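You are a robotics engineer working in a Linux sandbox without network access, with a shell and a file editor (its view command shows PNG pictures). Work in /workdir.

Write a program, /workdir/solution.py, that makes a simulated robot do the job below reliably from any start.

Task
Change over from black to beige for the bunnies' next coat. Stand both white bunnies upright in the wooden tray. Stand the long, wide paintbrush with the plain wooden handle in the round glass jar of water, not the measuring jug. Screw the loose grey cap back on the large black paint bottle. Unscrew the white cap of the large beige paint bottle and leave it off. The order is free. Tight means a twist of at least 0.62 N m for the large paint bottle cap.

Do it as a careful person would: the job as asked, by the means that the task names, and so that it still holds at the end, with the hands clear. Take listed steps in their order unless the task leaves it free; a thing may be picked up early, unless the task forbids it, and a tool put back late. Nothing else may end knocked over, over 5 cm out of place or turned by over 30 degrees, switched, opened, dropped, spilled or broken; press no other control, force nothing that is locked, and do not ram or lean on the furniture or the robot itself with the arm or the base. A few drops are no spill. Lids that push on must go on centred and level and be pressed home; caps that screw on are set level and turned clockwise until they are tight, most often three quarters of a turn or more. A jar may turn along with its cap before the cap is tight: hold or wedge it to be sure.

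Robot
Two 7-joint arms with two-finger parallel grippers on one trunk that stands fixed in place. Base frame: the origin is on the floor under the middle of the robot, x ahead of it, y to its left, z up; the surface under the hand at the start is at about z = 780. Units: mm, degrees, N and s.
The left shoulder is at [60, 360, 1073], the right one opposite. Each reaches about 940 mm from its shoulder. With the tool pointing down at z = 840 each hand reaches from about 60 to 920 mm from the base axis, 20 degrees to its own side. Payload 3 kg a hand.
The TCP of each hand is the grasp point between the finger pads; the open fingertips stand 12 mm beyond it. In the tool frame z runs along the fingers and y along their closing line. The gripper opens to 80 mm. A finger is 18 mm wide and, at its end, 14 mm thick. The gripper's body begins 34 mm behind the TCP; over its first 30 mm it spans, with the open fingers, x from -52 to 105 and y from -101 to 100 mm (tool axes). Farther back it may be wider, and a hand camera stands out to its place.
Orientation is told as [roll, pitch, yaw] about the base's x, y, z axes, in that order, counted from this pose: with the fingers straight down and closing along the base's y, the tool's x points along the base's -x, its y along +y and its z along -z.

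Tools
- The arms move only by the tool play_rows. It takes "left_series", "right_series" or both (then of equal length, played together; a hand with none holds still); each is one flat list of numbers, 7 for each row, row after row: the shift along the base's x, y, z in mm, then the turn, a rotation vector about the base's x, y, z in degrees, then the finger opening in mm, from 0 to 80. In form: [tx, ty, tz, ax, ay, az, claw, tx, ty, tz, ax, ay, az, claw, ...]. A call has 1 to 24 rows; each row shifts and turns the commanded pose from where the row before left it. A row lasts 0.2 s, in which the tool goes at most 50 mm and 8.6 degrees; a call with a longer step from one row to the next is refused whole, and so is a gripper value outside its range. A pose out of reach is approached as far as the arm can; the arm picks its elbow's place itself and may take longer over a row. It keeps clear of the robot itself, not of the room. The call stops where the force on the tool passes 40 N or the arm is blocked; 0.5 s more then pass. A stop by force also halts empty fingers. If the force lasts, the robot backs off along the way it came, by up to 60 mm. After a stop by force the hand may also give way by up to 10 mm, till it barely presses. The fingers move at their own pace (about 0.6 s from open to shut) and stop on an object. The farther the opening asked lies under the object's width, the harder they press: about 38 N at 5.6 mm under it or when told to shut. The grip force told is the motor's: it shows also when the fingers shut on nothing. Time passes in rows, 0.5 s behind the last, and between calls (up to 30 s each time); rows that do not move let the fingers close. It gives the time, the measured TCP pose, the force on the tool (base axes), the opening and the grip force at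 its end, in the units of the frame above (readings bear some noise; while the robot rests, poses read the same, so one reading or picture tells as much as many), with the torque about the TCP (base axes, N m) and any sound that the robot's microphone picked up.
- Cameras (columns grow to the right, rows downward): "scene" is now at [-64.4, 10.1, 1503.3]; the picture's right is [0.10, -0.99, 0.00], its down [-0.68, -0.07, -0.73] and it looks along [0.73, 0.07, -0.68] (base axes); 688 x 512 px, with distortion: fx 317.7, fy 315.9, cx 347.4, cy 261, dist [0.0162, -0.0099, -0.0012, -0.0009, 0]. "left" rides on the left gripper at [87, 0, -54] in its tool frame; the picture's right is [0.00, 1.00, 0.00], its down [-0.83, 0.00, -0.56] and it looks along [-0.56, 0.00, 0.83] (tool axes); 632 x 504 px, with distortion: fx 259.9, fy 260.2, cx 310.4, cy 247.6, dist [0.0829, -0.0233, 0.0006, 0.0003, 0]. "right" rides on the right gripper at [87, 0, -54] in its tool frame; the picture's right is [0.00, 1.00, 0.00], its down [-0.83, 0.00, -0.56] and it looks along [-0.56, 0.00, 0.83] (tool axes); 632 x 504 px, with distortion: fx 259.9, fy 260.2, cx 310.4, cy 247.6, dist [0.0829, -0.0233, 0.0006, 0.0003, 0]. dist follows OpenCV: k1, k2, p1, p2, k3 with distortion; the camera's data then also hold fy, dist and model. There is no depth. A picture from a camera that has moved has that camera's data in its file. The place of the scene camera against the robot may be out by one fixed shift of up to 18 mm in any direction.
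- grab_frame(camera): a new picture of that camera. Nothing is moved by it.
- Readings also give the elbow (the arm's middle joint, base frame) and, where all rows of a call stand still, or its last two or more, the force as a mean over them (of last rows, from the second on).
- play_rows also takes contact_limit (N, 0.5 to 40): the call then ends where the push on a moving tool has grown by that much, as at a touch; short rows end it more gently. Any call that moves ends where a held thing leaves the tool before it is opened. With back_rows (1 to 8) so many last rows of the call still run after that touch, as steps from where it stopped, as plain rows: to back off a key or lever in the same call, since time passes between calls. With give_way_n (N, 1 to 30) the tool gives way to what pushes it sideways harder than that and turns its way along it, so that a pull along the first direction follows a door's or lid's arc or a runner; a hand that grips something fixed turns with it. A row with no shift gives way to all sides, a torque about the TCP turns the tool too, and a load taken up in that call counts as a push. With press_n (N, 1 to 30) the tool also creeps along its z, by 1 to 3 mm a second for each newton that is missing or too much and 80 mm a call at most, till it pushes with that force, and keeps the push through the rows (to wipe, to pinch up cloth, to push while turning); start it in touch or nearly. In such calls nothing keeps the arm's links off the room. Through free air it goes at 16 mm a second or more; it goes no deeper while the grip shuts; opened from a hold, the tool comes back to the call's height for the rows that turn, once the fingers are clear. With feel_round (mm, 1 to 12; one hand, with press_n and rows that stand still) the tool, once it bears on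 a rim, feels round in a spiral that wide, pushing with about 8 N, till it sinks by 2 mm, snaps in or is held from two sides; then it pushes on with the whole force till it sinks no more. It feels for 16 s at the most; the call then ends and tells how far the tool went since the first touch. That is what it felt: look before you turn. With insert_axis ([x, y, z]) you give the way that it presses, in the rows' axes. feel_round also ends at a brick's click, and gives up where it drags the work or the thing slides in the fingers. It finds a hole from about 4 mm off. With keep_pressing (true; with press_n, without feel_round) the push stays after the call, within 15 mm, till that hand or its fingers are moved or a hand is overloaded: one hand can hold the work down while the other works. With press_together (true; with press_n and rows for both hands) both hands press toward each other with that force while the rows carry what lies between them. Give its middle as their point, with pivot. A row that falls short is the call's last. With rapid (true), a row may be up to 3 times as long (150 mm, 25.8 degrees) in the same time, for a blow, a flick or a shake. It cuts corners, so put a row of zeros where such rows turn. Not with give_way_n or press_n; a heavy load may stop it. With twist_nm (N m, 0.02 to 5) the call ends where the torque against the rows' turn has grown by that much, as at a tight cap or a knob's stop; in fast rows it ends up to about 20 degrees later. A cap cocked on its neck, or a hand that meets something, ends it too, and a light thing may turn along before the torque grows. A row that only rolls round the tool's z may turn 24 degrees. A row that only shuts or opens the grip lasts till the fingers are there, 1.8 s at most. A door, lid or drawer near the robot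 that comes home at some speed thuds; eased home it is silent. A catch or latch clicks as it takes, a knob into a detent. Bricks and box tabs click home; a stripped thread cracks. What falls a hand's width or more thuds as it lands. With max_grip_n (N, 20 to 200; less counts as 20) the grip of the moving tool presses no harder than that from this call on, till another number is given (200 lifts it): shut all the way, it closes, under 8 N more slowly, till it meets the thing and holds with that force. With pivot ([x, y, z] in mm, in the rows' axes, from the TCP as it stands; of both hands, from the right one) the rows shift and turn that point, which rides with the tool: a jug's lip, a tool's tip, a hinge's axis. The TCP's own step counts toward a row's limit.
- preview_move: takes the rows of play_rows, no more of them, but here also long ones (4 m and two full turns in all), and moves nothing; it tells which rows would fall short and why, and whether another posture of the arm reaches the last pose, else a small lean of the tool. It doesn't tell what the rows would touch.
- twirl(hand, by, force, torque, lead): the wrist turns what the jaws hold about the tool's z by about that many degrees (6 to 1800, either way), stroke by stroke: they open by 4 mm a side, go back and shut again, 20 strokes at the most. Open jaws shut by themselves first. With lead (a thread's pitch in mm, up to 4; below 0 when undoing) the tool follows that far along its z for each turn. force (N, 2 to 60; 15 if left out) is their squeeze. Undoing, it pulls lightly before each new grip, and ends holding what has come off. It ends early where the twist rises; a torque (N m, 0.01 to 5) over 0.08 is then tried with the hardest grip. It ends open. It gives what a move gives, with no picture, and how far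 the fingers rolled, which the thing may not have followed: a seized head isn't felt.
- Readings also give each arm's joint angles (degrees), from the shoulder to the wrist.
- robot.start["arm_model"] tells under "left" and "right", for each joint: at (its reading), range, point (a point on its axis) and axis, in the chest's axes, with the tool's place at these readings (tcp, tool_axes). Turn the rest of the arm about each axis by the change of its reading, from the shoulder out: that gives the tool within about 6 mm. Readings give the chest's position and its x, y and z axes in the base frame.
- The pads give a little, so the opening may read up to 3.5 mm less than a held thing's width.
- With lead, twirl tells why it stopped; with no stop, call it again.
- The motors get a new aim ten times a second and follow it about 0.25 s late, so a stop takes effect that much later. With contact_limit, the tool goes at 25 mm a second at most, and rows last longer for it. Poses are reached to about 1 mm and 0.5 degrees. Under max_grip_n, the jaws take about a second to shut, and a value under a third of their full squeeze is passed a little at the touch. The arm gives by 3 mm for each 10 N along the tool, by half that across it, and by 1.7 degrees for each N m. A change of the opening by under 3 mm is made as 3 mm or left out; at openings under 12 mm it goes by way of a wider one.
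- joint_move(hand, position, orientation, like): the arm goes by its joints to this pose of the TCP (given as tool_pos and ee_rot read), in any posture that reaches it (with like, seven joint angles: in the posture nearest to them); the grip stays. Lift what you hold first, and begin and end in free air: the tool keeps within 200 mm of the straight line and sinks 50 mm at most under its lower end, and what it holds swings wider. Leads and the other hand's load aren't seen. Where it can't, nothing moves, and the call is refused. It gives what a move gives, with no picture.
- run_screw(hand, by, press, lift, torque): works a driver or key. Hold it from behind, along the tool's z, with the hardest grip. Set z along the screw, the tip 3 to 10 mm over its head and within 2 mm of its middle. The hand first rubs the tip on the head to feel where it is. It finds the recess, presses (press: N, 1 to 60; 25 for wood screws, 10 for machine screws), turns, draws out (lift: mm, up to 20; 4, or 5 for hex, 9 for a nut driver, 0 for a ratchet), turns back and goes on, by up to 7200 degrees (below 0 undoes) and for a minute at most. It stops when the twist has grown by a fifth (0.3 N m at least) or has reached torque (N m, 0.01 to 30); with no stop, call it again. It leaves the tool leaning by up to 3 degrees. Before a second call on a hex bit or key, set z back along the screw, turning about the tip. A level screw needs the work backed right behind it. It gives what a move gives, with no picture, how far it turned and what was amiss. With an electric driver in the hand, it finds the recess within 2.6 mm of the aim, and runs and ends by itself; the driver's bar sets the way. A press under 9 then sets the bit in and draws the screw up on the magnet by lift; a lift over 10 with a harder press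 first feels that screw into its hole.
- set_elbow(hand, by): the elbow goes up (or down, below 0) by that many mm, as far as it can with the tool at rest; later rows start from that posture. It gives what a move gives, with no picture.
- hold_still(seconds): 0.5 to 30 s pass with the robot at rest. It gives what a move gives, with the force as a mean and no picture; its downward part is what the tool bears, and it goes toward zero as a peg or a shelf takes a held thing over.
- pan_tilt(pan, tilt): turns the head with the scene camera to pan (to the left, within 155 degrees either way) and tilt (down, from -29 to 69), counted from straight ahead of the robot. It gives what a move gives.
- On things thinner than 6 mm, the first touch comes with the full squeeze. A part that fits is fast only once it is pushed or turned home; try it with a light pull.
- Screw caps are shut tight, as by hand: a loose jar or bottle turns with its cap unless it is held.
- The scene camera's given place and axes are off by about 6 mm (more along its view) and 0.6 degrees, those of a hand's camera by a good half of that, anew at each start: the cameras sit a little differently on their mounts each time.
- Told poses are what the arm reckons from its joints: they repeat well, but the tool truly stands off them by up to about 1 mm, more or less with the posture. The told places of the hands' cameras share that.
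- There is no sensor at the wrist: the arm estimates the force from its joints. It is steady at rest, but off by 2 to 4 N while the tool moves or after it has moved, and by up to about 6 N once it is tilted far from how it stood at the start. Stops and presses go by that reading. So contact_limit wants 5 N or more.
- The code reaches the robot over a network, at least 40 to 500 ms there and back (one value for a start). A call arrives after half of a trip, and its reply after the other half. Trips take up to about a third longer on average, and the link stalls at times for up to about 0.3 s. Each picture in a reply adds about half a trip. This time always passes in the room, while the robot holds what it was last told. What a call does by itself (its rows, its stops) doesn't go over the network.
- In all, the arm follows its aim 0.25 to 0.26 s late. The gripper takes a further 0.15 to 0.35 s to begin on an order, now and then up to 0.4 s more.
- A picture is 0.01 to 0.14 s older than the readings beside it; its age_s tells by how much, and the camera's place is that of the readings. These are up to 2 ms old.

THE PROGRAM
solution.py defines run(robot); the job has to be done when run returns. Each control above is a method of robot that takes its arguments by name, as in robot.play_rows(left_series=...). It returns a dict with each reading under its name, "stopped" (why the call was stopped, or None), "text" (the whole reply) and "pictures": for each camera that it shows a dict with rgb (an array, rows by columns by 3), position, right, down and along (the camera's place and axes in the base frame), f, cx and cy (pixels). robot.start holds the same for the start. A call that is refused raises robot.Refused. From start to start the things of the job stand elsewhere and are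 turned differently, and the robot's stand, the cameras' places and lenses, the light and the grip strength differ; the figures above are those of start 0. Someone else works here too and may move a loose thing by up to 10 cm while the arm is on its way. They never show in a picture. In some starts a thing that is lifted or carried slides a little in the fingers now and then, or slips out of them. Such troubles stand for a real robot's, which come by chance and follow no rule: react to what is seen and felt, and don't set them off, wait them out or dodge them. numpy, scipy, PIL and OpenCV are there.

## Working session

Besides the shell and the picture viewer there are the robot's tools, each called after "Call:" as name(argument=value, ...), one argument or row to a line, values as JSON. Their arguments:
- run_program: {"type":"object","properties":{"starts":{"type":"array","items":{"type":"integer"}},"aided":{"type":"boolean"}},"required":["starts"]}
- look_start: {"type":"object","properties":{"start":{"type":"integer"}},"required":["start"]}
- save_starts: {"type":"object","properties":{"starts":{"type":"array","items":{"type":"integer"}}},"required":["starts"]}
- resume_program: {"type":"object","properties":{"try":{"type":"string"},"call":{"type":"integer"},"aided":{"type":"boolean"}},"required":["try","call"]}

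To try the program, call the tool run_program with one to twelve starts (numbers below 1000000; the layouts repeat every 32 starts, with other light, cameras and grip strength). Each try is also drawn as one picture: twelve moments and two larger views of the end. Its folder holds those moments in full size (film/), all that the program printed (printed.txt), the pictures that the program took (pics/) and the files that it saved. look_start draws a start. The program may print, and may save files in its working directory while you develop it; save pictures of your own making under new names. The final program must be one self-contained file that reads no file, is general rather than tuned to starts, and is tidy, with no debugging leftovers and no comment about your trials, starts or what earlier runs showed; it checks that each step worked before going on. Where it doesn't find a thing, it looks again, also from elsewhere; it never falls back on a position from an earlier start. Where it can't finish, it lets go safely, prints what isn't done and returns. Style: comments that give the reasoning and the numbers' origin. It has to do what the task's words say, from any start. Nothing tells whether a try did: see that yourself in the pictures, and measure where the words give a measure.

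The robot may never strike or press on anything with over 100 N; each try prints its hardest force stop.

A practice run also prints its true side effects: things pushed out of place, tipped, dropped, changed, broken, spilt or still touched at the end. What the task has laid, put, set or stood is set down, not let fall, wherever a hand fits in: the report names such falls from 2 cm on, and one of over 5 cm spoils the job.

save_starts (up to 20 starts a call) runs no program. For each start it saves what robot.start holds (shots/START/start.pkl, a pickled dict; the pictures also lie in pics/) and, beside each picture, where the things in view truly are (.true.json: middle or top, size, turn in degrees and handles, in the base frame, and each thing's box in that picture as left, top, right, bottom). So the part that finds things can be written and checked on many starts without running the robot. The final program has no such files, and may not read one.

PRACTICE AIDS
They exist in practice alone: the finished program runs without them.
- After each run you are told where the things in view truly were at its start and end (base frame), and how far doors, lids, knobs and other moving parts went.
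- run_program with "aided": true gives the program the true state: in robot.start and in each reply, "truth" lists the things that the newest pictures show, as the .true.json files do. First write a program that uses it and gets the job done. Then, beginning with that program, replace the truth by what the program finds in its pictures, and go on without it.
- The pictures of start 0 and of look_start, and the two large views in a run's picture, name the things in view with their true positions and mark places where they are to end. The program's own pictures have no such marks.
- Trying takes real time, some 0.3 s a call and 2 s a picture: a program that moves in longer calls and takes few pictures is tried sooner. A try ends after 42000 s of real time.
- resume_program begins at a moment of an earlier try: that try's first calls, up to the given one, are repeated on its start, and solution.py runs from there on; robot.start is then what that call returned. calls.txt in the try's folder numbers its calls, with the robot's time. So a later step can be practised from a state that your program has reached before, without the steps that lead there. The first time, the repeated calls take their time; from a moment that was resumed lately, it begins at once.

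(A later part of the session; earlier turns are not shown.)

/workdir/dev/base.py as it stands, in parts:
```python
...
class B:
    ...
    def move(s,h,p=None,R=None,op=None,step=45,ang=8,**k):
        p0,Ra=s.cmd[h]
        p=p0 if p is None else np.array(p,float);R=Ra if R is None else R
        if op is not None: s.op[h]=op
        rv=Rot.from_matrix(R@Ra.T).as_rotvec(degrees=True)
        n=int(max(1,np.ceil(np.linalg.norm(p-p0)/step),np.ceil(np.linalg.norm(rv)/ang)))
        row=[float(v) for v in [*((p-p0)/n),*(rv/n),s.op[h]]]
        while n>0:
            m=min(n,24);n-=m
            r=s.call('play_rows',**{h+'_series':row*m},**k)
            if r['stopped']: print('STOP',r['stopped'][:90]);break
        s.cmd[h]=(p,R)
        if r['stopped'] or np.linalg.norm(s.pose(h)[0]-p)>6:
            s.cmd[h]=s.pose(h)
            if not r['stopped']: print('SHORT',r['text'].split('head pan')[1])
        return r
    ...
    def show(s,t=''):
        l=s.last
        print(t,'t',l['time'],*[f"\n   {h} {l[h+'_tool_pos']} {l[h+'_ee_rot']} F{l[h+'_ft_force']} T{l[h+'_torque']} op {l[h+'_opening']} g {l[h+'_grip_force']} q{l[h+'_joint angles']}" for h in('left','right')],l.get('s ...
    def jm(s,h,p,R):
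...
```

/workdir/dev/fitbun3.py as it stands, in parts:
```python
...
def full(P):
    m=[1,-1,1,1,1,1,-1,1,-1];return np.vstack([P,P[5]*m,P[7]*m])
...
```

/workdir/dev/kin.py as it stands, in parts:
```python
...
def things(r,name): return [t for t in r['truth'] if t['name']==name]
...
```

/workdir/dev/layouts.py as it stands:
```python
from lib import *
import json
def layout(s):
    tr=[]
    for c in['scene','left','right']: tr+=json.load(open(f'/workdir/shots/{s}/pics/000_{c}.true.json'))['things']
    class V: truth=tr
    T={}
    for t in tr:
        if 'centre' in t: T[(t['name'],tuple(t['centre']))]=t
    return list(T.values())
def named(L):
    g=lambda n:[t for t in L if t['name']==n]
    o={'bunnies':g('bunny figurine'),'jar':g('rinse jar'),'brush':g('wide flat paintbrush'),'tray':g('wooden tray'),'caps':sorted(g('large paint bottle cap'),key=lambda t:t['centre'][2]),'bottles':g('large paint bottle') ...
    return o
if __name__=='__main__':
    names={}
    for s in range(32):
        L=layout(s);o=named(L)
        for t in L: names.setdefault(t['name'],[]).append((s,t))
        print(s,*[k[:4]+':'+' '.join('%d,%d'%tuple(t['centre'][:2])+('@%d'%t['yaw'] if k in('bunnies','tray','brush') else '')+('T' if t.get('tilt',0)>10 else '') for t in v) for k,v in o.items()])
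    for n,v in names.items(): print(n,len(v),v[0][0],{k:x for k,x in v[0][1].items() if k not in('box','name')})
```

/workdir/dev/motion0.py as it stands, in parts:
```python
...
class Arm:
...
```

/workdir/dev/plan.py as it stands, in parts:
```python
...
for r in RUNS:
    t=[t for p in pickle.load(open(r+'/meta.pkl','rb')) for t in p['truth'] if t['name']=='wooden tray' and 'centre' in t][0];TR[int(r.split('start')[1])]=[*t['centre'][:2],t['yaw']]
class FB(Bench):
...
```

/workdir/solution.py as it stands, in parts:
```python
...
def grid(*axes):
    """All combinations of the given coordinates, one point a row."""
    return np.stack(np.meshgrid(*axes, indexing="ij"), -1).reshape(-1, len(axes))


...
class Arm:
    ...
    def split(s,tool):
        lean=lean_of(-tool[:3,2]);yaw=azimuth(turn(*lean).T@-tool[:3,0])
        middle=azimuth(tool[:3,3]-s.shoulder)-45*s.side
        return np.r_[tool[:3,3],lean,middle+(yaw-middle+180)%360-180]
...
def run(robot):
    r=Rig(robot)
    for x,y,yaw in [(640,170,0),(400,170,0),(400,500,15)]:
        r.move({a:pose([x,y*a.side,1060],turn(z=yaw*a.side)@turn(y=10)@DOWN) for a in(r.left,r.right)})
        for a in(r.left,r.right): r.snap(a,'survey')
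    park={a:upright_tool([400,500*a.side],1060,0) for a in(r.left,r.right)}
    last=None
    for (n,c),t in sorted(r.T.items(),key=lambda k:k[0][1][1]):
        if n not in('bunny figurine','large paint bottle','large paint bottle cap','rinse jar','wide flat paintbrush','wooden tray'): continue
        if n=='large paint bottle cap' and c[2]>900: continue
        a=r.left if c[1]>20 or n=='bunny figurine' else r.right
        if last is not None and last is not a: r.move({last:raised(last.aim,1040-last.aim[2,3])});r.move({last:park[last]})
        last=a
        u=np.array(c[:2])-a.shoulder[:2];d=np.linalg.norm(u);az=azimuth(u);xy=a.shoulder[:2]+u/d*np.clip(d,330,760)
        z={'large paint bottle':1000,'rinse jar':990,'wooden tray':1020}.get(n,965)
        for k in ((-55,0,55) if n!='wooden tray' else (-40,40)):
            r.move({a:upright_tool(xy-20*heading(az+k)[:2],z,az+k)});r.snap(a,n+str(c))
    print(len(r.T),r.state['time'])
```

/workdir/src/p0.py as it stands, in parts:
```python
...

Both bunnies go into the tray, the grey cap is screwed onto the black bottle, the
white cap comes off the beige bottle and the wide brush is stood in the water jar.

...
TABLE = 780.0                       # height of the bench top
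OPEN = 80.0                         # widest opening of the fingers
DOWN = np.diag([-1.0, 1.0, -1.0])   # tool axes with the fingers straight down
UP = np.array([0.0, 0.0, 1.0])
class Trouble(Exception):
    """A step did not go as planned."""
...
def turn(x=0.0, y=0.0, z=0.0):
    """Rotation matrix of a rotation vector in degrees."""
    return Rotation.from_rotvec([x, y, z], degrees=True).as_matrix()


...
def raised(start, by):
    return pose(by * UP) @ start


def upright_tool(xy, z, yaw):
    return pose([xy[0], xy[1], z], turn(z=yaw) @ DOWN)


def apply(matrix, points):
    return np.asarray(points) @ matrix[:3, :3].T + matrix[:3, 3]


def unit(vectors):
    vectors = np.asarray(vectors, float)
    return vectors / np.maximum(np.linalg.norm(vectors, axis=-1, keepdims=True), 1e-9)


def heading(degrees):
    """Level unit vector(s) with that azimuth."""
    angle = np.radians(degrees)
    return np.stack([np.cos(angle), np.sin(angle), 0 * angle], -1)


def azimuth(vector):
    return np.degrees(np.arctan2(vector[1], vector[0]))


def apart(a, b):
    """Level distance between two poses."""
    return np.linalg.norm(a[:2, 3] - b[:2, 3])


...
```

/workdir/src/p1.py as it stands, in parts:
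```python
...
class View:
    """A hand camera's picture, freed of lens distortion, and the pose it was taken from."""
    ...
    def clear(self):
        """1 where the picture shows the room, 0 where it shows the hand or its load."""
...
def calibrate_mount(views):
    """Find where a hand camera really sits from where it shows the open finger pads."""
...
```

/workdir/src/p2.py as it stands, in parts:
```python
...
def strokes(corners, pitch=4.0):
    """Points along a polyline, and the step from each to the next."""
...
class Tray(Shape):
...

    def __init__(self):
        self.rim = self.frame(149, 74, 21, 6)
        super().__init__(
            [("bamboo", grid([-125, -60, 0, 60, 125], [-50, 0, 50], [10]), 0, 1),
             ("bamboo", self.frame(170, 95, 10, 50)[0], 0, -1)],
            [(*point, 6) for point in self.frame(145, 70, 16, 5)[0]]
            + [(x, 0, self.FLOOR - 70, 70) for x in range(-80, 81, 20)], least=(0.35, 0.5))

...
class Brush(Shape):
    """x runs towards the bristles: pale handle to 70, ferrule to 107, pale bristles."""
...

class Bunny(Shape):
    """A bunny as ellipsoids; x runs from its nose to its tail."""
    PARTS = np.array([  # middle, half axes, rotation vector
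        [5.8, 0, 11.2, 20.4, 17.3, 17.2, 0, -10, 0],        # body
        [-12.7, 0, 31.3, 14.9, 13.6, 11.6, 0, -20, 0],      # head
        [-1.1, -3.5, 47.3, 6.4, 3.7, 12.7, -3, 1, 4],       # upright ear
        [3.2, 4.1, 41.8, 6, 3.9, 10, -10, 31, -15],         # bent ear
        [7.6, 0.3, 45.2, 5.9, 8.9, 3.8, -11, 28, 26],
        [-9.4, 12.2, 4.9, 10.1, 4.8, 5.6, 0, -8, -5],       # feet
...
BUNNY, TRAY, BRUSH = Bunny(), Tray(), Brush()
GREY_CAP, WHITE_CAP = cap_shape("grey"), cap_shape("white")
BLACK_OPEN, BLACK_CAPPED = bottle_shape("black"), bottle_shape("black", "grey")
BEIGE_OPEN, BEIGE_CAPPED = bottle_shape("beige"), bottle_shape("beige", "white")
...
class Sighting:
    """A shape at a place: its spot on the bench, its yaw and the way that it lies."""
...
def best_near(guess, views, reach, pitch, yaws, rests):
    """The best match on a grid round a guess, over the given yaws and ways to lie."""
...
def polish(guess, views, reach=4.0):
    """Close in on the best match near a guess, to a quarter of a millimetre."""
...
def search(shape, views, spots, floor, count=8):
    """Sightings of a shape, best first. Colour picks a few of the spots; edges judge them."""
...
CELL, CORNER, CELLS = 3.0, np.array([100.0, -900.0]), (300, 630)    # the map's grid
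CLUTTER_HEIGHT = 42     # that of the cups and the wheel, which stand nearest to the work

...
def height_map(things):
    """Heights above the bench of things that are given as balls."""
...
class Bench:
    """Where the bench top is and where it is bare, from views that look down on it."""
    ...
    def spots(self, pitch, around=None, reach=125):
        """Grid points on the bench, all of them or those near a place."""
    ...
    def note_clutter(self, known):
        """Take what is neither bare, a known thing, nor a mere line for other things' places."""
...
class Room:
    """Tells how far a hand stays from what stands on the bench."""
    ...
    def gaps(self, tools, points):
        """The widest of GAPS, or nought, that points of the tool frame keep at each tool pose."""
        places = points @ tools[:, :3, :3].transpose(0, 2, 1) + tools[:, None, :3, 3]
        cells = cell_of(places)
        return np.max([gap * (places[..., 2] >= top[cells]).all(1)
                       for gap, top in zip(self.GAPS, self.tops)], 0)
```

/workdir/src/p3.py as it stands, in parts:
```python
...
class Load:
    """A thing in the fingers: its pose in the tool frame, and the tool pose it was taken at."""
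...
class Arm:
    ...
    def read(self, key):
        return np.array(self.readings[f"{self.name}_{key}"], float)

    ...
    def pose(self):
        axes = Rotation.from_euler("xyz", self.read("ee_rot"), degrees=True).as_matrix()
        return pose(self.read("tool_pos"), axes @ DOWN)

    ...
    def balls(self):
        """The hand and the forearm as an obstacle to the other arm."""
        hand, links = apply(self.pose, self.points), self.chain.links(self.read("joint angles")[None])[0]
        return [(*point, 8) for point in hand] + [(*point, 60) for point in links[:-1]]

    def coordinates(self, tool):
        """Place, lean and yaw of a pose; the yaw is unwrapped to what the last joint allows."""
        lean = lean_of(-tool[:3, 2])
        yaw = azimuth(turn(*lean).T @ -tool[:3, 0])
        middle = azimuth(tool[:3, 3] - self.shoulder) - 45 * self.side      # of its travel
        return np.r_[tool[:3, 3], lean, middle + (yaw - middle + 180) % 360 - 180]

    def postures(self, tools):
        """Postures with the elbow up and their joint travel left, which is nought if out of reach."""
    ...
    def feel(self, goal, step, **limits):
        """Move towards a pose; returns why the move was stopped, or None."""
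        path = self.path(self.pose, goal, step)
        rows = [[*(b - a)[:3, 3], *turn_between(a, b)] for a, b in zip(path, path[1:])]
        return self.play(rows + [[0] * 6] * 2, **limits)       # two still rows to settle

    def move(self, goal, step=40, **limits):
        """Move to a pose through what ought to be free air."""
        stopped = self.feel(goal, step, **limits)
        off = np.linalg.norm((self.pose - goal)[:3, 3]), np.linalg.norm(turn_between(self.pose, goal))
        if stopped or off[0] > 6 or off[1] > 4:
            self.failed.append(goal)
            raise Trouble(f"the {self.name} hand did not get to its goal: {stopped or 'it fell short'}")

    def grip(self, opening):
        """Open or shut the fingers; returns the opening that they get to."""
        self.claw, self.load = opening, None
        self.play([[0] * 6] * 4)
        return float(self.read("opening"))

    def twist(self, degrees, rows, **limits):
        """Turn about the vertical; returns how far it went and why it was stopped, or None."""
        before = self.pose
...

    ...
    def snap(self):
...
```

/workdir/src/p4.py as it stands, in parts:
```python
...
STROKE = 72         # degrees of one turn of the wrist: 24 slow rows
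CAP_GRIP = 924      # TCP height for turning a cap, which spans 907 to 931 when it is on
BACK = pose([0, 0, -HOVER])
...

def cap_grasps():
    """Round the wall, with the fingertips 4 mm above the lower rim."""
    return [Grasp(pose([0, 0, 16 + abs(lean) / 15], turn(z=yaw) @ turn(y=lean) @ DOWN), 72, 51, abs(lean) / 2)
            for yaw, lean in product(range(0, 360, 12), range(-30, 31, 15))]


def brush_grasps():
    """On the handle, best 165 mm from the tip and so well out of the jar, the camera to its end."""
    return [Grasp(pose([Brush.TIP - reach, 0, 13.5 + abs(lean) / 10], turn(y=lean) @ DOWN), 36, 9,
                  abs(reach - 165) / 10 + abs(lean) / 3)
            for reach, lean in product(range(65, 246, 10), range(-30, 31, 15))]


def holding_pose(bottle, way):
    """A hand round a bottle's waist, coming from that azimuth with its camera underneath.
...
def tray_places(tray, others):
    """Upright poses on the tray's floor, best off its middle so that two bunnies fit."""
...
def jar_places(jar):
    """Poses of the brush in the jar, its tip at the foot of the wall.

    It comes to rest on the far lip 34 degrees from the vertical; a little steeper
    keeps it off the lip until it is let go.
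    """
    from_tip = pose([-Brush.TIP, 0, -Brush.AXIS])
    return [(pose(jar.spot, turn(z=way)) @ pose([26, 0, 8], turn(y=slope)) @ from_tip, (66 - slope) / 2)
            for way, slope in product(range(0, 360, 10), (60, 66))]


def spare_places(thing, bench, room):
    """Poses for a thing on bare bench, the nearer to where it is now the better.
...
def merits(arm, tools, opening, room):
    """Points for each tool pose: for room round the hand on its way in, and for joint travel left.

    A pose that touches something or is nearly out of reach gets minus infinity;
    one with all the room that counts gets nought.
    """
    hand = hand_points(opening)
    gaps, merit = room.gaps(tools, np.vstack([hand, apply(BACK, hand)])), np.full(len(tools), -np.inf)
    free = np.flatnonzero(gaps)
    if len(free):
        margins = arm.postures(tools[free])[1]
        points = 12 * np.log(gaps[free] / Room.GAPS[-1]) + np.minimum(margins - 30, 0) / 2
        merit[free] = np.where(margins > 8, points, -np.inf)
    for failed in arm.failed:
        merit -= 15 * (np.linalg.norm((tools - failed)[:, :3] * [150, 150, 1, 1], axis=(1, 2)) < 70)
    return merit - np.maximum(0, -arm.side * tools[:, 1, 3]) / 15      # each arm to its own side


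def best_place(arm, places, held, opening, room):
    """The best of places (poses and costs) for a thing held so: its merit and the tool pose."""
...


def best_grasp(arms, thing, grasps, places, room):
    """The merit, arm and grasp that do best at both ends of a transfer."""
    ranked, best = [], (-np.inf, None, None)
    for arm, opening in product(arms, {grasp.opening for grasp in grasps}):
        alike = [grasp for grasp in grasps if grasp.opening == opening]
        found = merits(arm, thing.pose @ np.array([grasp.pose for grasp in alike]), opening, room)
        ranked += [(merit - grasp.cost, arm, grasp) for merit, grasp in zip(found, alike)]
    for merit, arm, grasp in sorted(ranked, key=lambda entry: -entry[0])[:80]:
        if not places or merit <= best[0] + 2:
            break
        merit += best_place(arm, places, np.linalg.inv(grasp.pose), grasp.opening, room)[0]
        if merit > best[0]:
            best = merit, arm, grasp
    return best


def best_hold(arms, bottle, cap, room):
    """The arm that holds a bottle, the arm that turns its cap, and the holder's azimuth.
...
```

```bash
cd /workdir && python - <<'EOF'
s=open('src/p4.py').read()
s=s.replace("points = 12 * np.log(gaps[free] / Room.GAPS[-1]) + np.minimum(margins - 30, 0) / 2","points = 96 / Room.GAPS[-1] - 96 / gaps[free] + np.minimum(margins - 25, 0) / 2")
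s=s.replace("abs(reach - 165) / 10 + abs(lean) / 3)","abs(reach - 165) / 6 + abs(lean) / 3)")
s=s.replace('''    ranked, best = [], (-np.inf, None, None)
''','''    ranked, best, workable = [], (-np.inf, None, None), 0
''')
s=s.replace('''        if not places or merit <= best[0] + 2:
            break
        merit += best_place(arm, places, np.linalg.inv(grasp.pose), grasp.opening, room)[0]
''','''        if not places or merit <= best[0] + 2 or workable == 12:
            break
        merit += best_place(arm, places, np.linalg.inv(grasp.pose), grasp.opening, room)[0]
        workable += merit > -np.inf
''')
open('src/p4.py','w').write(s)
EOF
cat > src/p5.py <<'EOF'


# -------------------------------------------------------------------- the job

KINDS = {"tray": [TRAY], "jar": [JAR], "brush": [BRUSH], "grey cap": [GREY_CAP],
         "black bottle": [BLACK_OPEN, BLACK_CAPPED], "beige bottle": [BEIGE_CAPPED, BEIGE_OPEN],
         "first bunny": [BUNNY], "second bunny": [BUNNY]}
BUNNIES = ("first bunny", "second bunny")


class Job:
    def __init__(self, robot):
        self.arms = [Arm(robot, "left"), Arm(robot, "right")]
        self.things = {}        # the latest sighting of each thing that is not in a hand
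        self.leads = {}         # other places where the survey thought it saw it
        self.bench, self.surveys = None, 0
        self.holder = None      # the arm that holds a bottle
        self.screwed, self.tight = 0, False     # how far the grey cap has been turned

    # ------------------------------------------------------------- looking

    def floor(self, spots):
        """Height of what a thing would stand on at these spots."""
        heights = np.full(len(spots), TABLE)
        if "tray" in self.things:
            inside = np.abs(apply(np.linalg.inv(self.things["tray"].pose), np.c_[spots, heights]))
            heights += Tray.FLOOR * (inside[:, :2] < [140, 65]).all(1)
        return heights

    def find(self, name, views, around=None):
        """Sightings of a thing in the views, best first."""
        found = []
        for shape in KINDS[name]:
            floor = self.floor if shape in (BUNNY, GREY_CAP, BRUSH) else lambda spots: 0 * spots[:, 0] + TABLE
            found += search(shape, views, self.bench.spots(shape.pitch, around), floor,
                            8 if around is None else 4)
        twins = [self.things[other] for other in BUNNIES
                 if name in BUNNIES and other != name and other in self.things]
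        return sorted((one for one in found if all(one.gap(twin) > 30 for twin in twins)),
                      key=lambda one: -one.score)

    def survey(self):
        """Look over the whole bench, from somewhat different angles each time."""
        views, swing = [], (0, 20, -20)[self.surveys % 3]
        for arm in self.arms:
            arm.move(arm.parking)
        for arm in self.arms:
            own = []
            for x, y, yaw in ((400, 500, 15), (400, 170, 0), (640, 170, 0)):
                arm.move(pose([x, y * arm.side, 1060], turn(z=(yaw + swing) * arm.side) @ turn(y=10) @ DOWN))
                own.append(arm.snap())
            arm.move(arm.parking)
            if not self.surveys:
                arm.mount = calibrate_mount(own)
                for view in own:
                    view.mount = arm.mount
            views += own
        self.bench, self.surveys = Bench(views), self.surveys + 1
        self.things = {name: thing for name, thing in self.things.items() if name not in KINDS}
        for name in KINDS:
            self.leads[name] = self.find(name, views)
            if self.leads[name] and (self.leads[name][0].sure or name in BUNNIES):
                self.things[name] = self.leads[name][0]
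        self.bench.note_clutter(self.things.values())

    def close_views(self, thing, arm):
        """Three pictures of a thing from just above it, from different sides."""
        line = (thing.spot - arm.shoulder) * [1, 1, 0]
        over = arm.shoulder + unit(line) * np.clip(np.linalg.norm(line), 340, 760)     # in easy reach
        height = max(970, (thing.balls[:, 2] + thing.balls[:, 3]).max() + 70)
        views = []
        for yaw in azimuth(line) + np.array([-55, 0, 55]):
            tool = upright_tool(over - 20 * heading(yaw), height, yaw)
            self.travel(arm, self.lowest_clear(arm, tool, tool, height)[0])
            views.append(arm.snap())
        return views

    def inspect(self, name, arm=None):
        """Look at a thing from close by; if it is not there, follow the other leads."""
        leads, tried = [self.things[name]] * (name in self.things) if name in self.things else [], []
        leads += self.leads[name]
        while leads and len(tried) < 4:
            lead = leads.pop(0)
            if any(lead.gap(other) < 30 for other in tried):
                continue
            tried.append(lead)
            free = [one for one in self.arms if one is not self.holder]
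            looker = arm or min(free, key=lambda one: np.linalg.norm(one.shoulder - lead.spot))
            found = [one for one in self.find(name, self.close_views(lead, looker), lead.spot) if one.sure]
            near = [one for one in found if one.gap(lead) < 40 and one.score > found[0].score - 0.3]
            if near:
                self.things[name] = near[0]
                return near[0]
            leads = found[:1] + leads
        self.things.pop(name, None)
        raise Trouble(f"the {name} was not found")

    def still_there(self, name, arm):
        """Whether a picture from where the hand is now shows the thing where it was."""
        views, before = [arm.snap()], self.things[name]
        now = polish(before, views)
        rivals = [one for one in self.find(name, views, before.spot) if one.score > now.score + 0.15]
        return now.sure and now.gap(before) < 3.5 and not any(one.gap(before) > 4 for one in rivals)

    # -------------------------------------------------------------- moving

    def room(self, *without):
        """The room that the things, but for the named ones, and the holding arm leave."""
        others = [thing for name, thing in self.things.items() if name not in without]
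        others += [self.holder] if self.holder else []
        return Room(np.maximum(height_map(others), self.bench.clutter))

    def lowest_clear(self, arm, start, goal, lowest):
        """Both poses raised to the lowest level at which the way between them is clear.

        A load is carried low, so that it falls little if it slips. An empty hand
        passes above the bottles, wherever someone may have put them.
        """
        room, points = self.room(), arm.points
        bottom = TABLE + (CLUTTER_HEIGHT + 10 if arm.load else 165)
        for level in range(int(lowest), 1120, 12):
            ends = [raised(end, max(0, level - end[2, 3])) for end in (start, goal)]
            path = arm.path(*ends, 15)
            if (path[:, 2, :3] @ points.T + path[:, 2, 3:]).min() > bottom and room.gaps(path, points).min() >= 18:
                break
        return ends

    def travel(self, arm, goal):
        """Up, across and straight down to a pose, the other arm being out of the way."""
        for other in self.arms:
            if other not in (arm, self.holder) and apart(other.pose, other.parking) > 20:
                self.travel_alone(other, other.parking)
        self.travel_alone(arm, goal)

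    def travel_alone(self, arm, goal):
        start, end = self.lowest_clear(arm, arm.pose, goal, 830)
        step = 25 if arm.load else 40
        if start[2, 3] > arm.pose[2, 3] + 1:
            arm.move(start, step)
        arm.move(end, step)
        if end[2, 3] > goal[2, 3] + 1:
            arm.move(goal, step, contact_limit=10)

    def approach(self, name, plan):
        """Go to the pose that plan() gives, and plan anew if the thing has been moved meanwhile."""
        for _ in range(3):
            arm, tool, choice = plan()
            self.travel(arm, tool)
            if self.still_there(name, arm):
                return arm, choice
            self.inspect(name, arm)
        raise Trouble(f"the {name} is not where it seemed to be")

    def fetch(self, name, grasps, places, arms):
        """Pick a thing up so that it can be put at one of the places; returns the arm.

        Where that is too cramped or too far, it is moved to bare bench instead.
        """
        def plan():
            thing, room = self.things[name], self.room(name)
            merit, arm, grasp = best_grasp(arms, thing, grasps(thing), places(), room)
            direct = merit > -40
            if not direct:
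                other = best_grasp(arms, thing, grasps(thing), spare_places(thing, self.bench, room), room)
                direct = merit > other[0] - 15
                merit, arm, grasp = (merit, arm, grasp) if direct else other
            if arm is None:
                raise Trouble(f"there is no room to grasp the {name}")
            arm.grip(grasp.opening)
            return arm, thing.pose @ grasp.pose @ BACK, (grasp, direct)

        for _ in range(4):
            arm, (grasp, direct) = self.approach(name, plan)
            thing = self.things[name]
            arm.move(thing.pose @ grasp.pose, 5, contact_limit=8)
            width = arm.grip(0)
            if abs(width - grasp.width) > 2 + 0.25 * grasp.width:
                raise Trouble(f"the {name} is not in the fingers as it should be")
            arm.load = Load(self.things.pop(name), arm.pose, width, grasp.opening)
            arm.move(raised(arm.pose, 25), 6)
            if direct:
                return arm
            self.put_aside(arm, name, thing)
            self.inspect(name)
        raise Trouble(f"no good hold on the {name} was found")

    def place_for(self, arm, places, *without):
        """The tool pose that puts the load at the best of the places."""
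        merit, tool = best_place(arm, places, arm.load.pose, arm.load.opening, self.room(*without))
        if merit == -np.inf:
            raise Trouble("there is no room to set the load down")
        return tool

    def lower(self, arm, tool, within):
        """Lower the load until it touches, which has to be within so many mm of the pose."""
        touched = arm.feel(raised(tool, -within), 1.6, contact_limit=6)
        if not touched or arm.pose[2, 3] > tool[2, 3] + within:
            raise Trouble("the load did not touch down where it should")

    def let_go(self, arm, name):
        """Open, note where the thing has been left, and draw back along the fingers."""
        load = arm.load
        left = arm.pose @ load.pose
        rest = int(np.argmax([way[2, :3] @ left[2, :3] for way in load.shape.rests]))
        footing = left @ np.linalg.inv(load.shape.rests[rest])
        spot = [*footing[:2, 3], self.floor(footing[None, :2, 3])[0]]
        self.things[name] = Sighting(load.shape, spot, azimuth(footing[:, 0]), rest)
        arm.grip(load.opening)
        arm.move(arm.pose @ BACK, 12)

    def put_aside(self, arm, name, thing):
        """Set the load down on bare bench near where the thing was."""
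        tool = self.place_for(arm, spare_places(thing, self.bench, self.room()))
        self.travel(arm, raised(tool, 20))
        self.lower(arm, tool, 14)
        self.let_go(arm, name)

    def retire(self, arm):
        """Put back what an arm holds, open its fingers and park it."""
        if arm.load:
            self.travel_alone(arm, raised(arm.load.origin, 20))
            arm.feel(raised(arm.load.origin, -10), 1.6, contact_limit=6)
        if arm.pose[2, 3] < 965:
            arm.grip(min(OPEN, arm.read("opening") + 30))
            arm.feel(arm.pose @ BACK, 12)
        self.holder = None if arm is self.holder else self.holder
        self.travel_alone(arm, arm.parking)
        arm.grip(OPEN)

    def clear_hands(self):
        """The holder leaves last: the other hand is above it."""
        for arm in sorted(self.arms, key=lambda one: one is self.holder):
            self.retire(arm)

    # --------------------------------------------------------------- steps
    # Each looks first, does nothing if it is done already, and returns whether it was.

    def in_tray(self, name):
        bunny = self.things[name]
        inside = np.abs(apply(np.linalg.inv(self.things["tray"].pose), bunny.spot))
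        return not bunny.rest and (inside[:2] < [120, 45]).all()

    def stand_bunnies(self):
        for name in ("tray", *BUNNIES):
            self.inspect(name)
        todo = [name for name in BUNNIES if not self.in_tray(name)]
        # The one nearer to the tray goes first and is then out of the other's way.
        for name in sorted(todo, key=lambda one: self.things[one].gap(self.things["tray"])):
            twin = BUNNIES[name == BUNNIES[0]]

            def places():
                return tray_places(self.things["tray"], [self.things[twin]])

            def plan():
                tool = self.place_for(arm, places())
                return arm, raised(tool, 50), tool

            arm = self.fetch(name, bunny_grasps, lambda: [] if self.things[name].rest else places(), self.arms)
            _, tool = self.approach("tray", plan)
            arm.move(raised(tool, 20), 5, contact_limit=8)
            self.lower(arm, tool, 14)
            self.let_go(arm, name)
            self.retire(arm)
        return not todo

    def take_hold(self, name, cap=None):
        """Hold a bottle from the side; returns the other arm and the holder's azimuth."""
        def plan():
            holder, turner, way = best_hold(self.arms, self.things[name], cap, self.room(name))
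            return holder, holding_pose(self.things[name], way) @ BACK, (turner, way)

        holder, (turner, way) = self.approach(name, plan)
        holder.move(holding_pose(self.things[name], way), 5, contact_limit=8)
        if abs(holder.grip(0) - 48) > 5:
            raise Trouble(f"the {name} is not in the fingers as it should be")
        self.holder, views = holder, []
        for end in (-STROKE / 2, STROKE / 2):       # the fingers may have shifted it a little
            self.travel(turner, upright_tool(self.things[name].spot, 1000, way + end))
            views.append(turner.snap())
        self.things[name] = polish(self.things[name], views)
        return turner, way

    def regrip(self, arm, bottle, yaw):
        """Let go of a cap on its bottle, turn the hand back and take the cap again."""
        arm.grip(64)
        arm.move(upright_tool(bottle.spot, CAP_GRIP, yaw))
        if abs(arm.grip(0) - 51) > 4:
            raise Trouble("the cap is not in the fingers as it should be")

    def close_black(self):
        bottle = self.inspect("black bottle")
        capped = bottle.shape is BLACK_CAPPED
        if capped and self.tight:
            return True
        turner, way = self.take_hold("black bottle", None if capped else self.inspect("grey cap"))
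        bottle = self.things["black bottle"]
        if capped:
            turner.move(upright_tool(bottle.spot, CAP_GRIP, way + STROKE / 2), 5, contact_limit=8)
        else:
            self.screwed, self.tight = 0, False
            seat = bottle.spot + 130 * UP       # of a cap that rests on the start of the thread
            places = [(pose(seat, turn(z=yaw)), 0) for yaw in range(0, 360, 6)]
            self.fetch("grey cap", lambda _: cap_grasps(), lambda: [], [turner])
        return False
EOF
cd dev && python plan.py 0 5 6 8 12 22 31 3
```

```text
0 T b0 -12 l | b1 -10 l | black 75 l g24 m55 | beige 75 l g24 m32 | br -35 reach 245 | relay -37 3s
[670.05 131.03 798.    17.58 -24.31   0.    35.87] [ 679.37  124.29  798.     18.11   23.92   -0.   -217.13] [-59.88 -82.76   0.  ] [694.8  110.67 800.3 ]
5 T b0 -9 l | b1 -31 l | black 75 l g24 m58 | beige 60 l g24 m27 | br -8 reach 215 5s
6 T b0 -5 l | b1 -3 l | black 75 l g24 m45 | beige -82 r g24 m46 | br -35 reach 245 | relay -37 1s
8 - b0 -16 l | b1 -4 l | black 75 l g24 m49 | beige -75 r g9 m15 | br -10 reach 215 1s
12 - b0 -10 l | b1 -8 l | black 75 l g24 m51 | beige 67 l g24 m29 | br -11 reach 205 3s
22 T b0 -3 l | b1 -2 l | black 75 l g24 m50 | beige -82 r g24 m58 | br -30 reach 245 | relay -32 1s
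31 T b0 -1 l | b1 -7 l | black 75 l g24 m48 | beige -82 r g24 m41 | br -28 reach 165 | relay -30 2s
3 - b0 -10 l | b1 -7 l | black 75 l g24 m55 | beige 82 l g24 m36 | br -8 reach 215 3s
```

```bash
cd /workdir && python - <<'EOF'
s=open('src/p4.py').read()
s=s.replace('''        merit += best_place(arm, places, np.linalg.inv(grasp.pose), grasp.opening, room)[0]
        workable += merit > -np.inf
        if merit > best[0]:
            best = merit, arm, grasp
''','''        placing = best_place(arm, places, np.linalg.inv(grasp.pose), grasp.opening, room)[0]
        good += placing > -15
        if merit + placing > best[0]:
            best = merit + placing, arm, grasp
''').replace("ranked, best, workable =","ranked, best, good =").replace("workable == 12","good == 12")
s=s.replace('''    from_tip = pose([-Brush.TIP, 0, -Brush.AXIS])
    return [(pose(jar.spot, turn(z=way)) @ pose([26, 0, 8], turn(y=slope)) @ from_tip, (66 - slope) / 2)''','''    return [(pose(jar.spot, turn(z=way)) @ Brush.standing([26, 0, 8], slope), (66 - slope) / 2)''')
open('src/p4.py','w').write(s)

s=open('src/p2.py').read()
s=s.replace("CLUTTER_HEIGHT = 42     # that of the cups and the wheel, which stand nearest to the work","CLUTTER_HEIGHT = 38     # that of the paint cups, which stand nearest to the work")
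i=s.index("    def __init__(self):\n        self.line, self.steps");j=s.index("class Bunny(Shape)")
s=s[:i]+'''    def __init__(self, placing=np.eye(4)):
        line, steps = strokes([(-128, 0, 3), (self.TIP, 0, 7)], 5)
        self.radii = np.interp(line[:, 0], [-128, -60, 20, 100, 130], [2.5, 4.8, 6.5, 6.5, 7])
        self.line, self.steps, self.placing = apply(placing, line), steps @ placing[:3, :3].T, placing
        probes = [("pine", grid([-110, -90, -45, -25, -5, 15, 55], [0], [self.AXIS]), 0.75),
                  ("pine", grid([114, 123], [0], [self.AXIS]), 0.25),
                  ("pine", grid([-145, 82, 97, 145], [0], [self.AXIS]), -0.8),
                  ("white", grid([-70, 0, 70], [-20, 20], [0]), 0.4),
                  ("pine", grid([-70, 0, 70], [-20, 20], [0]), -0.7)]
        super().__init__([(material, apply(placing, at), 0, weight) for material, at, weight in probes],
                         np.c_[self.line, self.radii], least=(0.6, 0.45))

    @classmethod
    def standing(cls, tip, slope):
        """Its pose with the tip at a place and the handle rising at that slope."""
        return pose(tip, turn(y=slope)) @ pose([-cls.TIP, 0, -cls.AXIS])

    def outline(self, eye):
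        aside = unit(np.cross(self.steps, eye - self.line)) * self.radii[:, None]
        lines = [(self.line + aside, self.steps), (self.line - aside, self.steps)]
        lines += [strokes(apply(self.placing, [(x, -7, 8), (x, 7, 8)]), 3) for x in (71, 107, self.TIP)]
        return [np.vstack(part) for part in zip(*lines)]


'''+s[j:]
s=s.replace("GREY_CAP, WHITE_CAP =","WET_BRUSH = Brush(Brush.standing([33, 0, 8], 56))       # as it rests in the jar\nGREY_CAP, WHITE_CAP =")
open('src/p2.py','w').write(s)

s=open('src/p5.py').read()
s=s.replace('''        leads, tried = [self.things[name]] * (name in self.things) if name in self.things else [], []
        leads += self.leads[name]
''','''        leads, tried = ([self.things[name]] if name in self.things else []) + self.leads[name], []
''')
i=s.index("    def close_black(self):")
s=s[:i]+'''    def screw_tight(self, arm, bottle, way):
        """Turn the cap home, stroke by stroke, and then on until the twist is well over 0.62 N m."""
        for _ in range(12):
            free = self.regrip(arm, bottle, way, -1)
            turned, stopped = arm.twist(-STROKE, 24, press_n=8, twist_nm=0.7)
            self.screwed -= turned
            twists = [arm.read("torque")[2] - free]
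            # The hands give by some 5 degrees for each N m.
            while (stopped or twists[0] > 0.3) and len(twists) < 9 and max(twists) < 0.9:
                arm.twist(-1.5, 1)
                twists.append(arm.read("torque")[2] - free)
            if max(twists) > 0.75:
                return
        raise Trouble("the grey cap did not get tight")

    def close_black(self):
        bottle = self.inspect("black bottle")
        capped = bottle.shape is BLACK_CAPPED
        if capped and self.tight:
            return True
        turner, way = self.take_hold("black bottle", None if capped else self.inspect("grey cap"))
        bottle = self.things["black bottle"]
        if capped:
            turner.move(upright_tool(bottle.spot, CAP_GRIP, way + STROKE / 2), 5, contact_limit=8)
        else:
            self.screwed, self.tight = 0, False
            # A cap rests on the start of the thread 130 mm up, or 13 mm higher on the lip.
            places = [(pose(bottle.spot + 130 * UP, turn(z=yaw)), 0) for yaw in range(0, 360, 6)]
            self.fetch("grey cap", cap_grasps, lambda: places, [turner])
            tool = self.place_for(turner, places)
            self.travel(turner, raised(tool, 25))
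            self.lower(turner, tool, 7)
        self.things["black bottle"] = Sighting(BLACK_CAPPED, bottle.spot)
        self.screw_tight(turner, bottle, way)
        self.tight = True
        self.clear_hands()
        return False

    def open_beige(self):
        if self.inspect("beige bottle").shape is BEIGE_OPEN:
            return True
        turner, way = self.take_hold("beige bottle")
        bottle = self.things["beige bottle"]
        turner.move(upright_tool(bottle.spot, CAP_GRIP, way - STROKE / 2), 5, contact_limit=8)
        for stroke in range(16):
            self.regrip(turner, bottle, way, 1)
            turner.twist(STROKE, 9 if stroke else 24)
            # The thread is a turn and a quarter long; from then on a light pull tells if it is off.
            on = turner.pose
            if stroke >= 6 and not turner.feel(raised(on, 14), 2, contact_limit=10):
                break
        else:
            raise Trouble("the white cap did not come off")
        cap = Sighting(WHITE_CAP, bottle.spot + (turner.pose[2, 3] - on[2, 3] + 130) * UP)
        turner.load = Load(cap, turner.pose, 51, 72)
        turner.load.origin = raised(on, 2)
        self.things["beige bottle"] = Sighting(BEIGE_OPEN, bottle.spot)
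        turner.move(raised(on, 45), 6)
        self.put_aside(turner, "white cap", cap)
        self.clear_hands()
        return False

    def brush_stands(self):
        """Whether the brush is seen to stand in the jar."""
        wet = self.things["wet brush"]
        arm = min(self.arms, key=lambda one: np.linalg.norm(one.shoulder - wet.spot))
        views = self.close_views(wet, arm)
        jars = [jar for jar in self.find("jar", views, wet.spot) if jar.sure]
        guess = Sighting(WET_BRUSH, jars[0].spot if jars else wet.spot)
        self.things["wet brush"] = polish(best_near(guess, views, 6, 3, Brush.yaws, [0]), views)
        return self.things["wet brush"].sure

    def stand_brush(self):
        if "wet brush" in self.things:
            self.brush_stands()
            return True
        self.inspect("jar")
        self.inspect("brush")
        arm = self.fetch("brush", brush_grasps, lambda: jar_places(self.things["jar"]), self.arms)

        def plan():
            """The hand hides the jar once the brush is steep, so it looks first with the brush level."""
            tool = self.place_for(arm, jar_places(self.things["jar"]))
            level = turn(z=azimuth((tool @ arm.load.pose)[:3, 0])) @ arm.load.pose[:3, :3].T
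            return arm, pose(self.things["jar"].spot + 195 * UP, level), tool

        _, tool = self.approach("jar", plan)
        along = (tool @ arm.load.pose)[:3, 0]
        # The tip goes in down the jar's middle and then along the brush to the wall.
        middle = pose(-26 * along / np.linalg.norm(along[:2])) @ tool
        self.travel(arm, raised(middle, 65))
        arm.move(middle, 5, contact_limit=6)
        arm.feel(tool, 2, contact_limit=6)
        if np.linalg.norm((arm.pose - tool)[:3, 3]) > 20:
            raise Trouble("the brush did not go into the jar")
        arm.grip(arm.load.opening)
        self.things["wet brush"] = Sighting(WET_BRUSH, self.things["jar"].spot, azimuth(along))
        arm.move(arm.pose @ BACK, 12)
        self.retire(arm)
        return False


def run(robot):
    job = Job(robot)
    # Low things first; the brush comes last because it then stands in the arms' way.
    steps = {"standing the bunnies in the tray": job.stand_bunnies,
             "screwing the grey cap onto the black bottle": job.close_black,
             "taking the white cap off the beige bottle": job.open_beige,
             "standing the brush in the jar": job.stand_brush}
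    lost = True
    for _ in range(5):      # the job is done when one round finds nothing left to do
        undone = []
        for title, step in steps.items():
            done = False
            for _ in range(3):
                try:
                    if lost:
                        job.clear_hands() if job.bench else None
                        job.survey()
                    lost, done = False, step()
                    break
                except (Trouble, robot.Refused) as trouble:
                    print(f"While {title}: {trouble}.")
                    lost = True
            undone += [] if done else [title]
        if not undone:
            break
    job.clear_hands()
    print("Not done: " + "; ".join(undone) + "." if undone else "All done.")
'''
s=s.replace('''    def regrip(self, arm, bottle, yaw):
        """Let go of a cap on its bottle, turn the hand back and take the cap again."""
        arm.grip(64)
        arm.move(upright_tool(bottle.spot, CAP_GRIP, yaw))
        if abs(arm.grip(0) - 51) > 4:
            raise Trouble("the cap is not in the fingers as it should be")
''','''    def regrip(self, arm, bottle, way, sense):
        """Take a cap on its bottle anew for a stroke in that sense; returns the idle torque.

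        The torque reading includes the joint's friction, so it is taken after a short
        run in the sense of the stroke.
        """
        arm.grip(64)
        arm.move(upright_tool(bottle.spot, CAP_GRIP, way - sense * (STROKE / 2 + 3)))
        arm.twist(3 * sense, 1)
        idle = arm.read("torque")[2]
        if abs(arm.grip(0) - 51) > 4:
            raise Trouble("the cap is not in the fingers as it should be")
        return idle
''')
open('src/p5.py','w').write(s)
s=open('src/p4.py').read()
s=s.replace("def cap_grasps():","def cap_grasps(_):").replace("def brush_grasps():","def brush_grasps(_):")
open('src/p4.py','w').write(s)
s=open('dev/plan.py').read()
s=s.replace("brush_grasps()","brush_grasps(0)")
open('dev/plan.py','w').write(s)
EOF
cat > dev/tail.py <<'EOF'


# ---- dev logging
import pickle, time, traceback
_L=open('log.txt','w');_meta=[];_T={};_now=[0];_seen=set()
def _log(*a): print('%6.1f'%_now[0],*a,file=_L,flush=True)
def _f(a,n=1): return ' '.join(('%.'+str(n)+'f')%v for v in np.ravel(a))
_NAMES={id(v):k for k,v in list(globals().items()) if isinstance(v,Shape)}
_TN={'BUNNY':'bunny figurine','TRAY':'wooden tray','BRUSH':'wide flat paintbrush','JAR':'rinse jar','GREY_CAP':'large paint bottle cap','WHITE_CAP':'large paint bottle cap','WET_BRUSH':'rinse jar'}
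def _s(x):
    n=_NAMES[id(x.shape)];out='%s(%s y%.0f r%d c%.2f e%.2f)'%(n,_f(x.spot,0),x.yaw,x.rest,x.colour,x.edges)
    c=apply(x.pose,[0,0,29.5 if x.shape is BUNNY else 0]);ts=_T.get(_TN.get(n,'large paint bottle'),[])
    if ts:
        t=min(ts,key=lambda t:np.linalg.norm((c-t['centre'])[:2]));out+=' err %s'%_f((c-t['centre'])[:2])
    return out
def _truth(r):
    new={}
    for t in r.get('truth') or []:
        if 'centre' in t and t['name'] in (*_TN.values(),'large paint bottle'): new.setdefault(t['name'],[]).append(t)
    for n,ts in new.items():
        for t in ts:
            k=(n,*np.round(np.array(t['centre'])/4),round(t['tilt']/6))
            if not any(o['name']==n and np.linalg.norm(np.subtract(o['centre'],t['centre']))<2.5 and abs(o['tilt']-t['tilt'])<4 and abs((o['yaw']-t['yaw']+180)%360-180)<6 for o in _T.get(n,[])):
                _log('      TRUE',n,_f(t['centre'],0),'yaw',t['yaw'],'tilt',t['tilt'])
        _T[n]=ts+[o for o in _T.get(n,[]) if all(np.linalg.norm(np.subtract(o['centre'],t['centre']))>8 for t in ts)][:4]
def _wrap(cls,name,after):
    old=getattr(cls,name) if cls else globals()[name]
    def new(*a,**k):
        r=old(*a,**k);after(r,*a,**k);return r
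    setattr(cls,name,new) if cls else globals().__setitem__(name,new)
_play=Arm.play
def _p(self,rows,**k):
    try: return _play(self,rows,**k)
    finally:
        r=self.readings;_now[0]=r['time'];_truth(r);t=r['text']
        if r['stopped'] or 'leant' in t or 'hardest' in t: _log('   stop',self.name,_f(self.coordinates(self.pose)),'|',' '.join(t.split('head pan')[1].split('\n')[1:])[:260])
Arm.play=_p
def _snap(self):
    r=self.robot.grab_frame(camera=self.name);p=r['pictures'][self.name];_truth(r)
    v=View(p,self.pose,float(self.read('opening')),self.mount,self.load.hulls if self.load else ())
    q={k:x for k,x in p.items() if k!='rgb'};q.update(truth=r.get('truth'),cam=self.name,tag=traceback.extract_stack()[-2].name,tool=v.tool,opening=v.opening,load=v.load,time=_now[0]);_meta.append(q);pickle.dump(_meta,open('meta.pkl','wb'));v.n=len(_meta)-1
    return v
Arm.snap=_snap
_wrap(Job,'find',lambda r,s,n,v,around=None:_log('  find',n,'v%d+%d'%(v[0].n,len(v)),*[_s(x) for x in r[:2]]))
_wrap(Job,'inspect',lambda r,s,n,*a:_log('inspect',n,_s(r)))
_wrap(Job,'still_there',lambda r,s,n,a:_log('still',n,r))
_wrap(Job,'brush_stands',lambda r,s:_log('wet',r,_s(s.things['wet brush'])))
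_wrap(Job,'take_hold',lambda r,s,n,*a:_log('held',_s(s.things[n]),r[1],'q',_f(s.holder.read('joint angles'),0),'ik',_f(s.holder.postures(s.holder.pose[None])[0],0)))
_wrap(Job,'lower',lambda r,s,a,t,w:_log('lowered',_f((a.pose-t)[:3,3])))
_wrap(Job,'travel_alone',lambda r,s,a,g:_log('  at',a.name,_f(a.coordinates(g),0),'q',_f(a.read('joint angles'),0)))
_wrap(Arm,'grip',lambda r,s,o:o==0 and _log('  grip',s.name,r,'F',s.read('grip_force'),'T',s.read('torque')[2]))
_wrap(Arm,'twist',lambda r,s,d,n,**k:_log('  twist',d,'%.1f'%r[0],'T',s.read('torque')[2],'other',s.readings[('left' if s.side<0 else 'right')+'_torque'][2],'F',_f(s.read('ft_force')),'z',s.pose[2,3]))
_wrap(None,'best_grasp',lambda r,*a:_log('grasp %.0f'%r[0],r[1] and (r[1].name,_f(r[2].pose[:3,3],0),'cost %.0f'%r[2].cost)))
_print=print
def _init(self,*a): Exception.__init__(self,*a);_log('TROUBLE',*a)
Trouble.__init__=_init
_run=run
def run(robot):
    _truth(robot.start);t0=time.process_time()
    try: _run(robot)
    finally: print('time %.0f cpu %.0f pictures %d'%(_now[0],time.process_time()-t0,len(_meta)))
EOF
cat > mk.sh <<'EOF'
#!/bin/sh
cd /workdir; if [ "$1" = final ]; then cat src/p[0-9].py > solution.py; else cat src/p[0-9].py dev/tail.py > solution.py; fi; python -m py_compile solution.py && wc -l solution.py
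EOF
chmod +x mk.sh; ./mk.sh; cd dev; python plan.py 0 5 6 8 12 22 31 3
```

```text
1466 solution.py
0 T b0 -12 l | b1 -10 l | black 75 l g24 m55 | beige 75 l g24 m32 | br -35 reach 245 | relay -37 3s
[670.05 131.03 798.   -29.3   40.52   0.    35.87] [ 671.91  127.32  804.75    2.79   37.07   -0.   -186.37] [ -1.54 -14.92   0.  ] [675.  125.  784.4]
5 T b0 -9 l | b1 -8 l | black 75 l g24 m58 | beige 60 l g24 m27 | br -8 reach 215 10s
6 T b0 -5 l | b1 -3 l | black 75 l g24 m45 | beige -82 r g24 m46 | br -35 reach 245 | relay -37 1s
8 - b0 -16 l | b1 -4 l | black 75 l g24 m49 | beige -75 r g9 m15 | br -10 reach 215 1s
12 - b0 -7 l | b1 -8 l | black 75 l g24 m51 | beige 67 l g24 m29 | br -11 reach 205 4s
22 T b0 -3 l | b1 -2 l | black 75 l g24 m50 | beige -82 r g24 m58 | br -30 reach 245 | relay -32 2s
31 T b0 -1 l | b1 -7 l | black 75 l g24 m48 | beige -82 r g24 m41 | br -28 reach 165 | relay -30 2s
3 - b0 -7 l | b1 -7 l | black 75 l g24 m55 | beige 82 l g24 m36 | br -8 reach 215 3s
```

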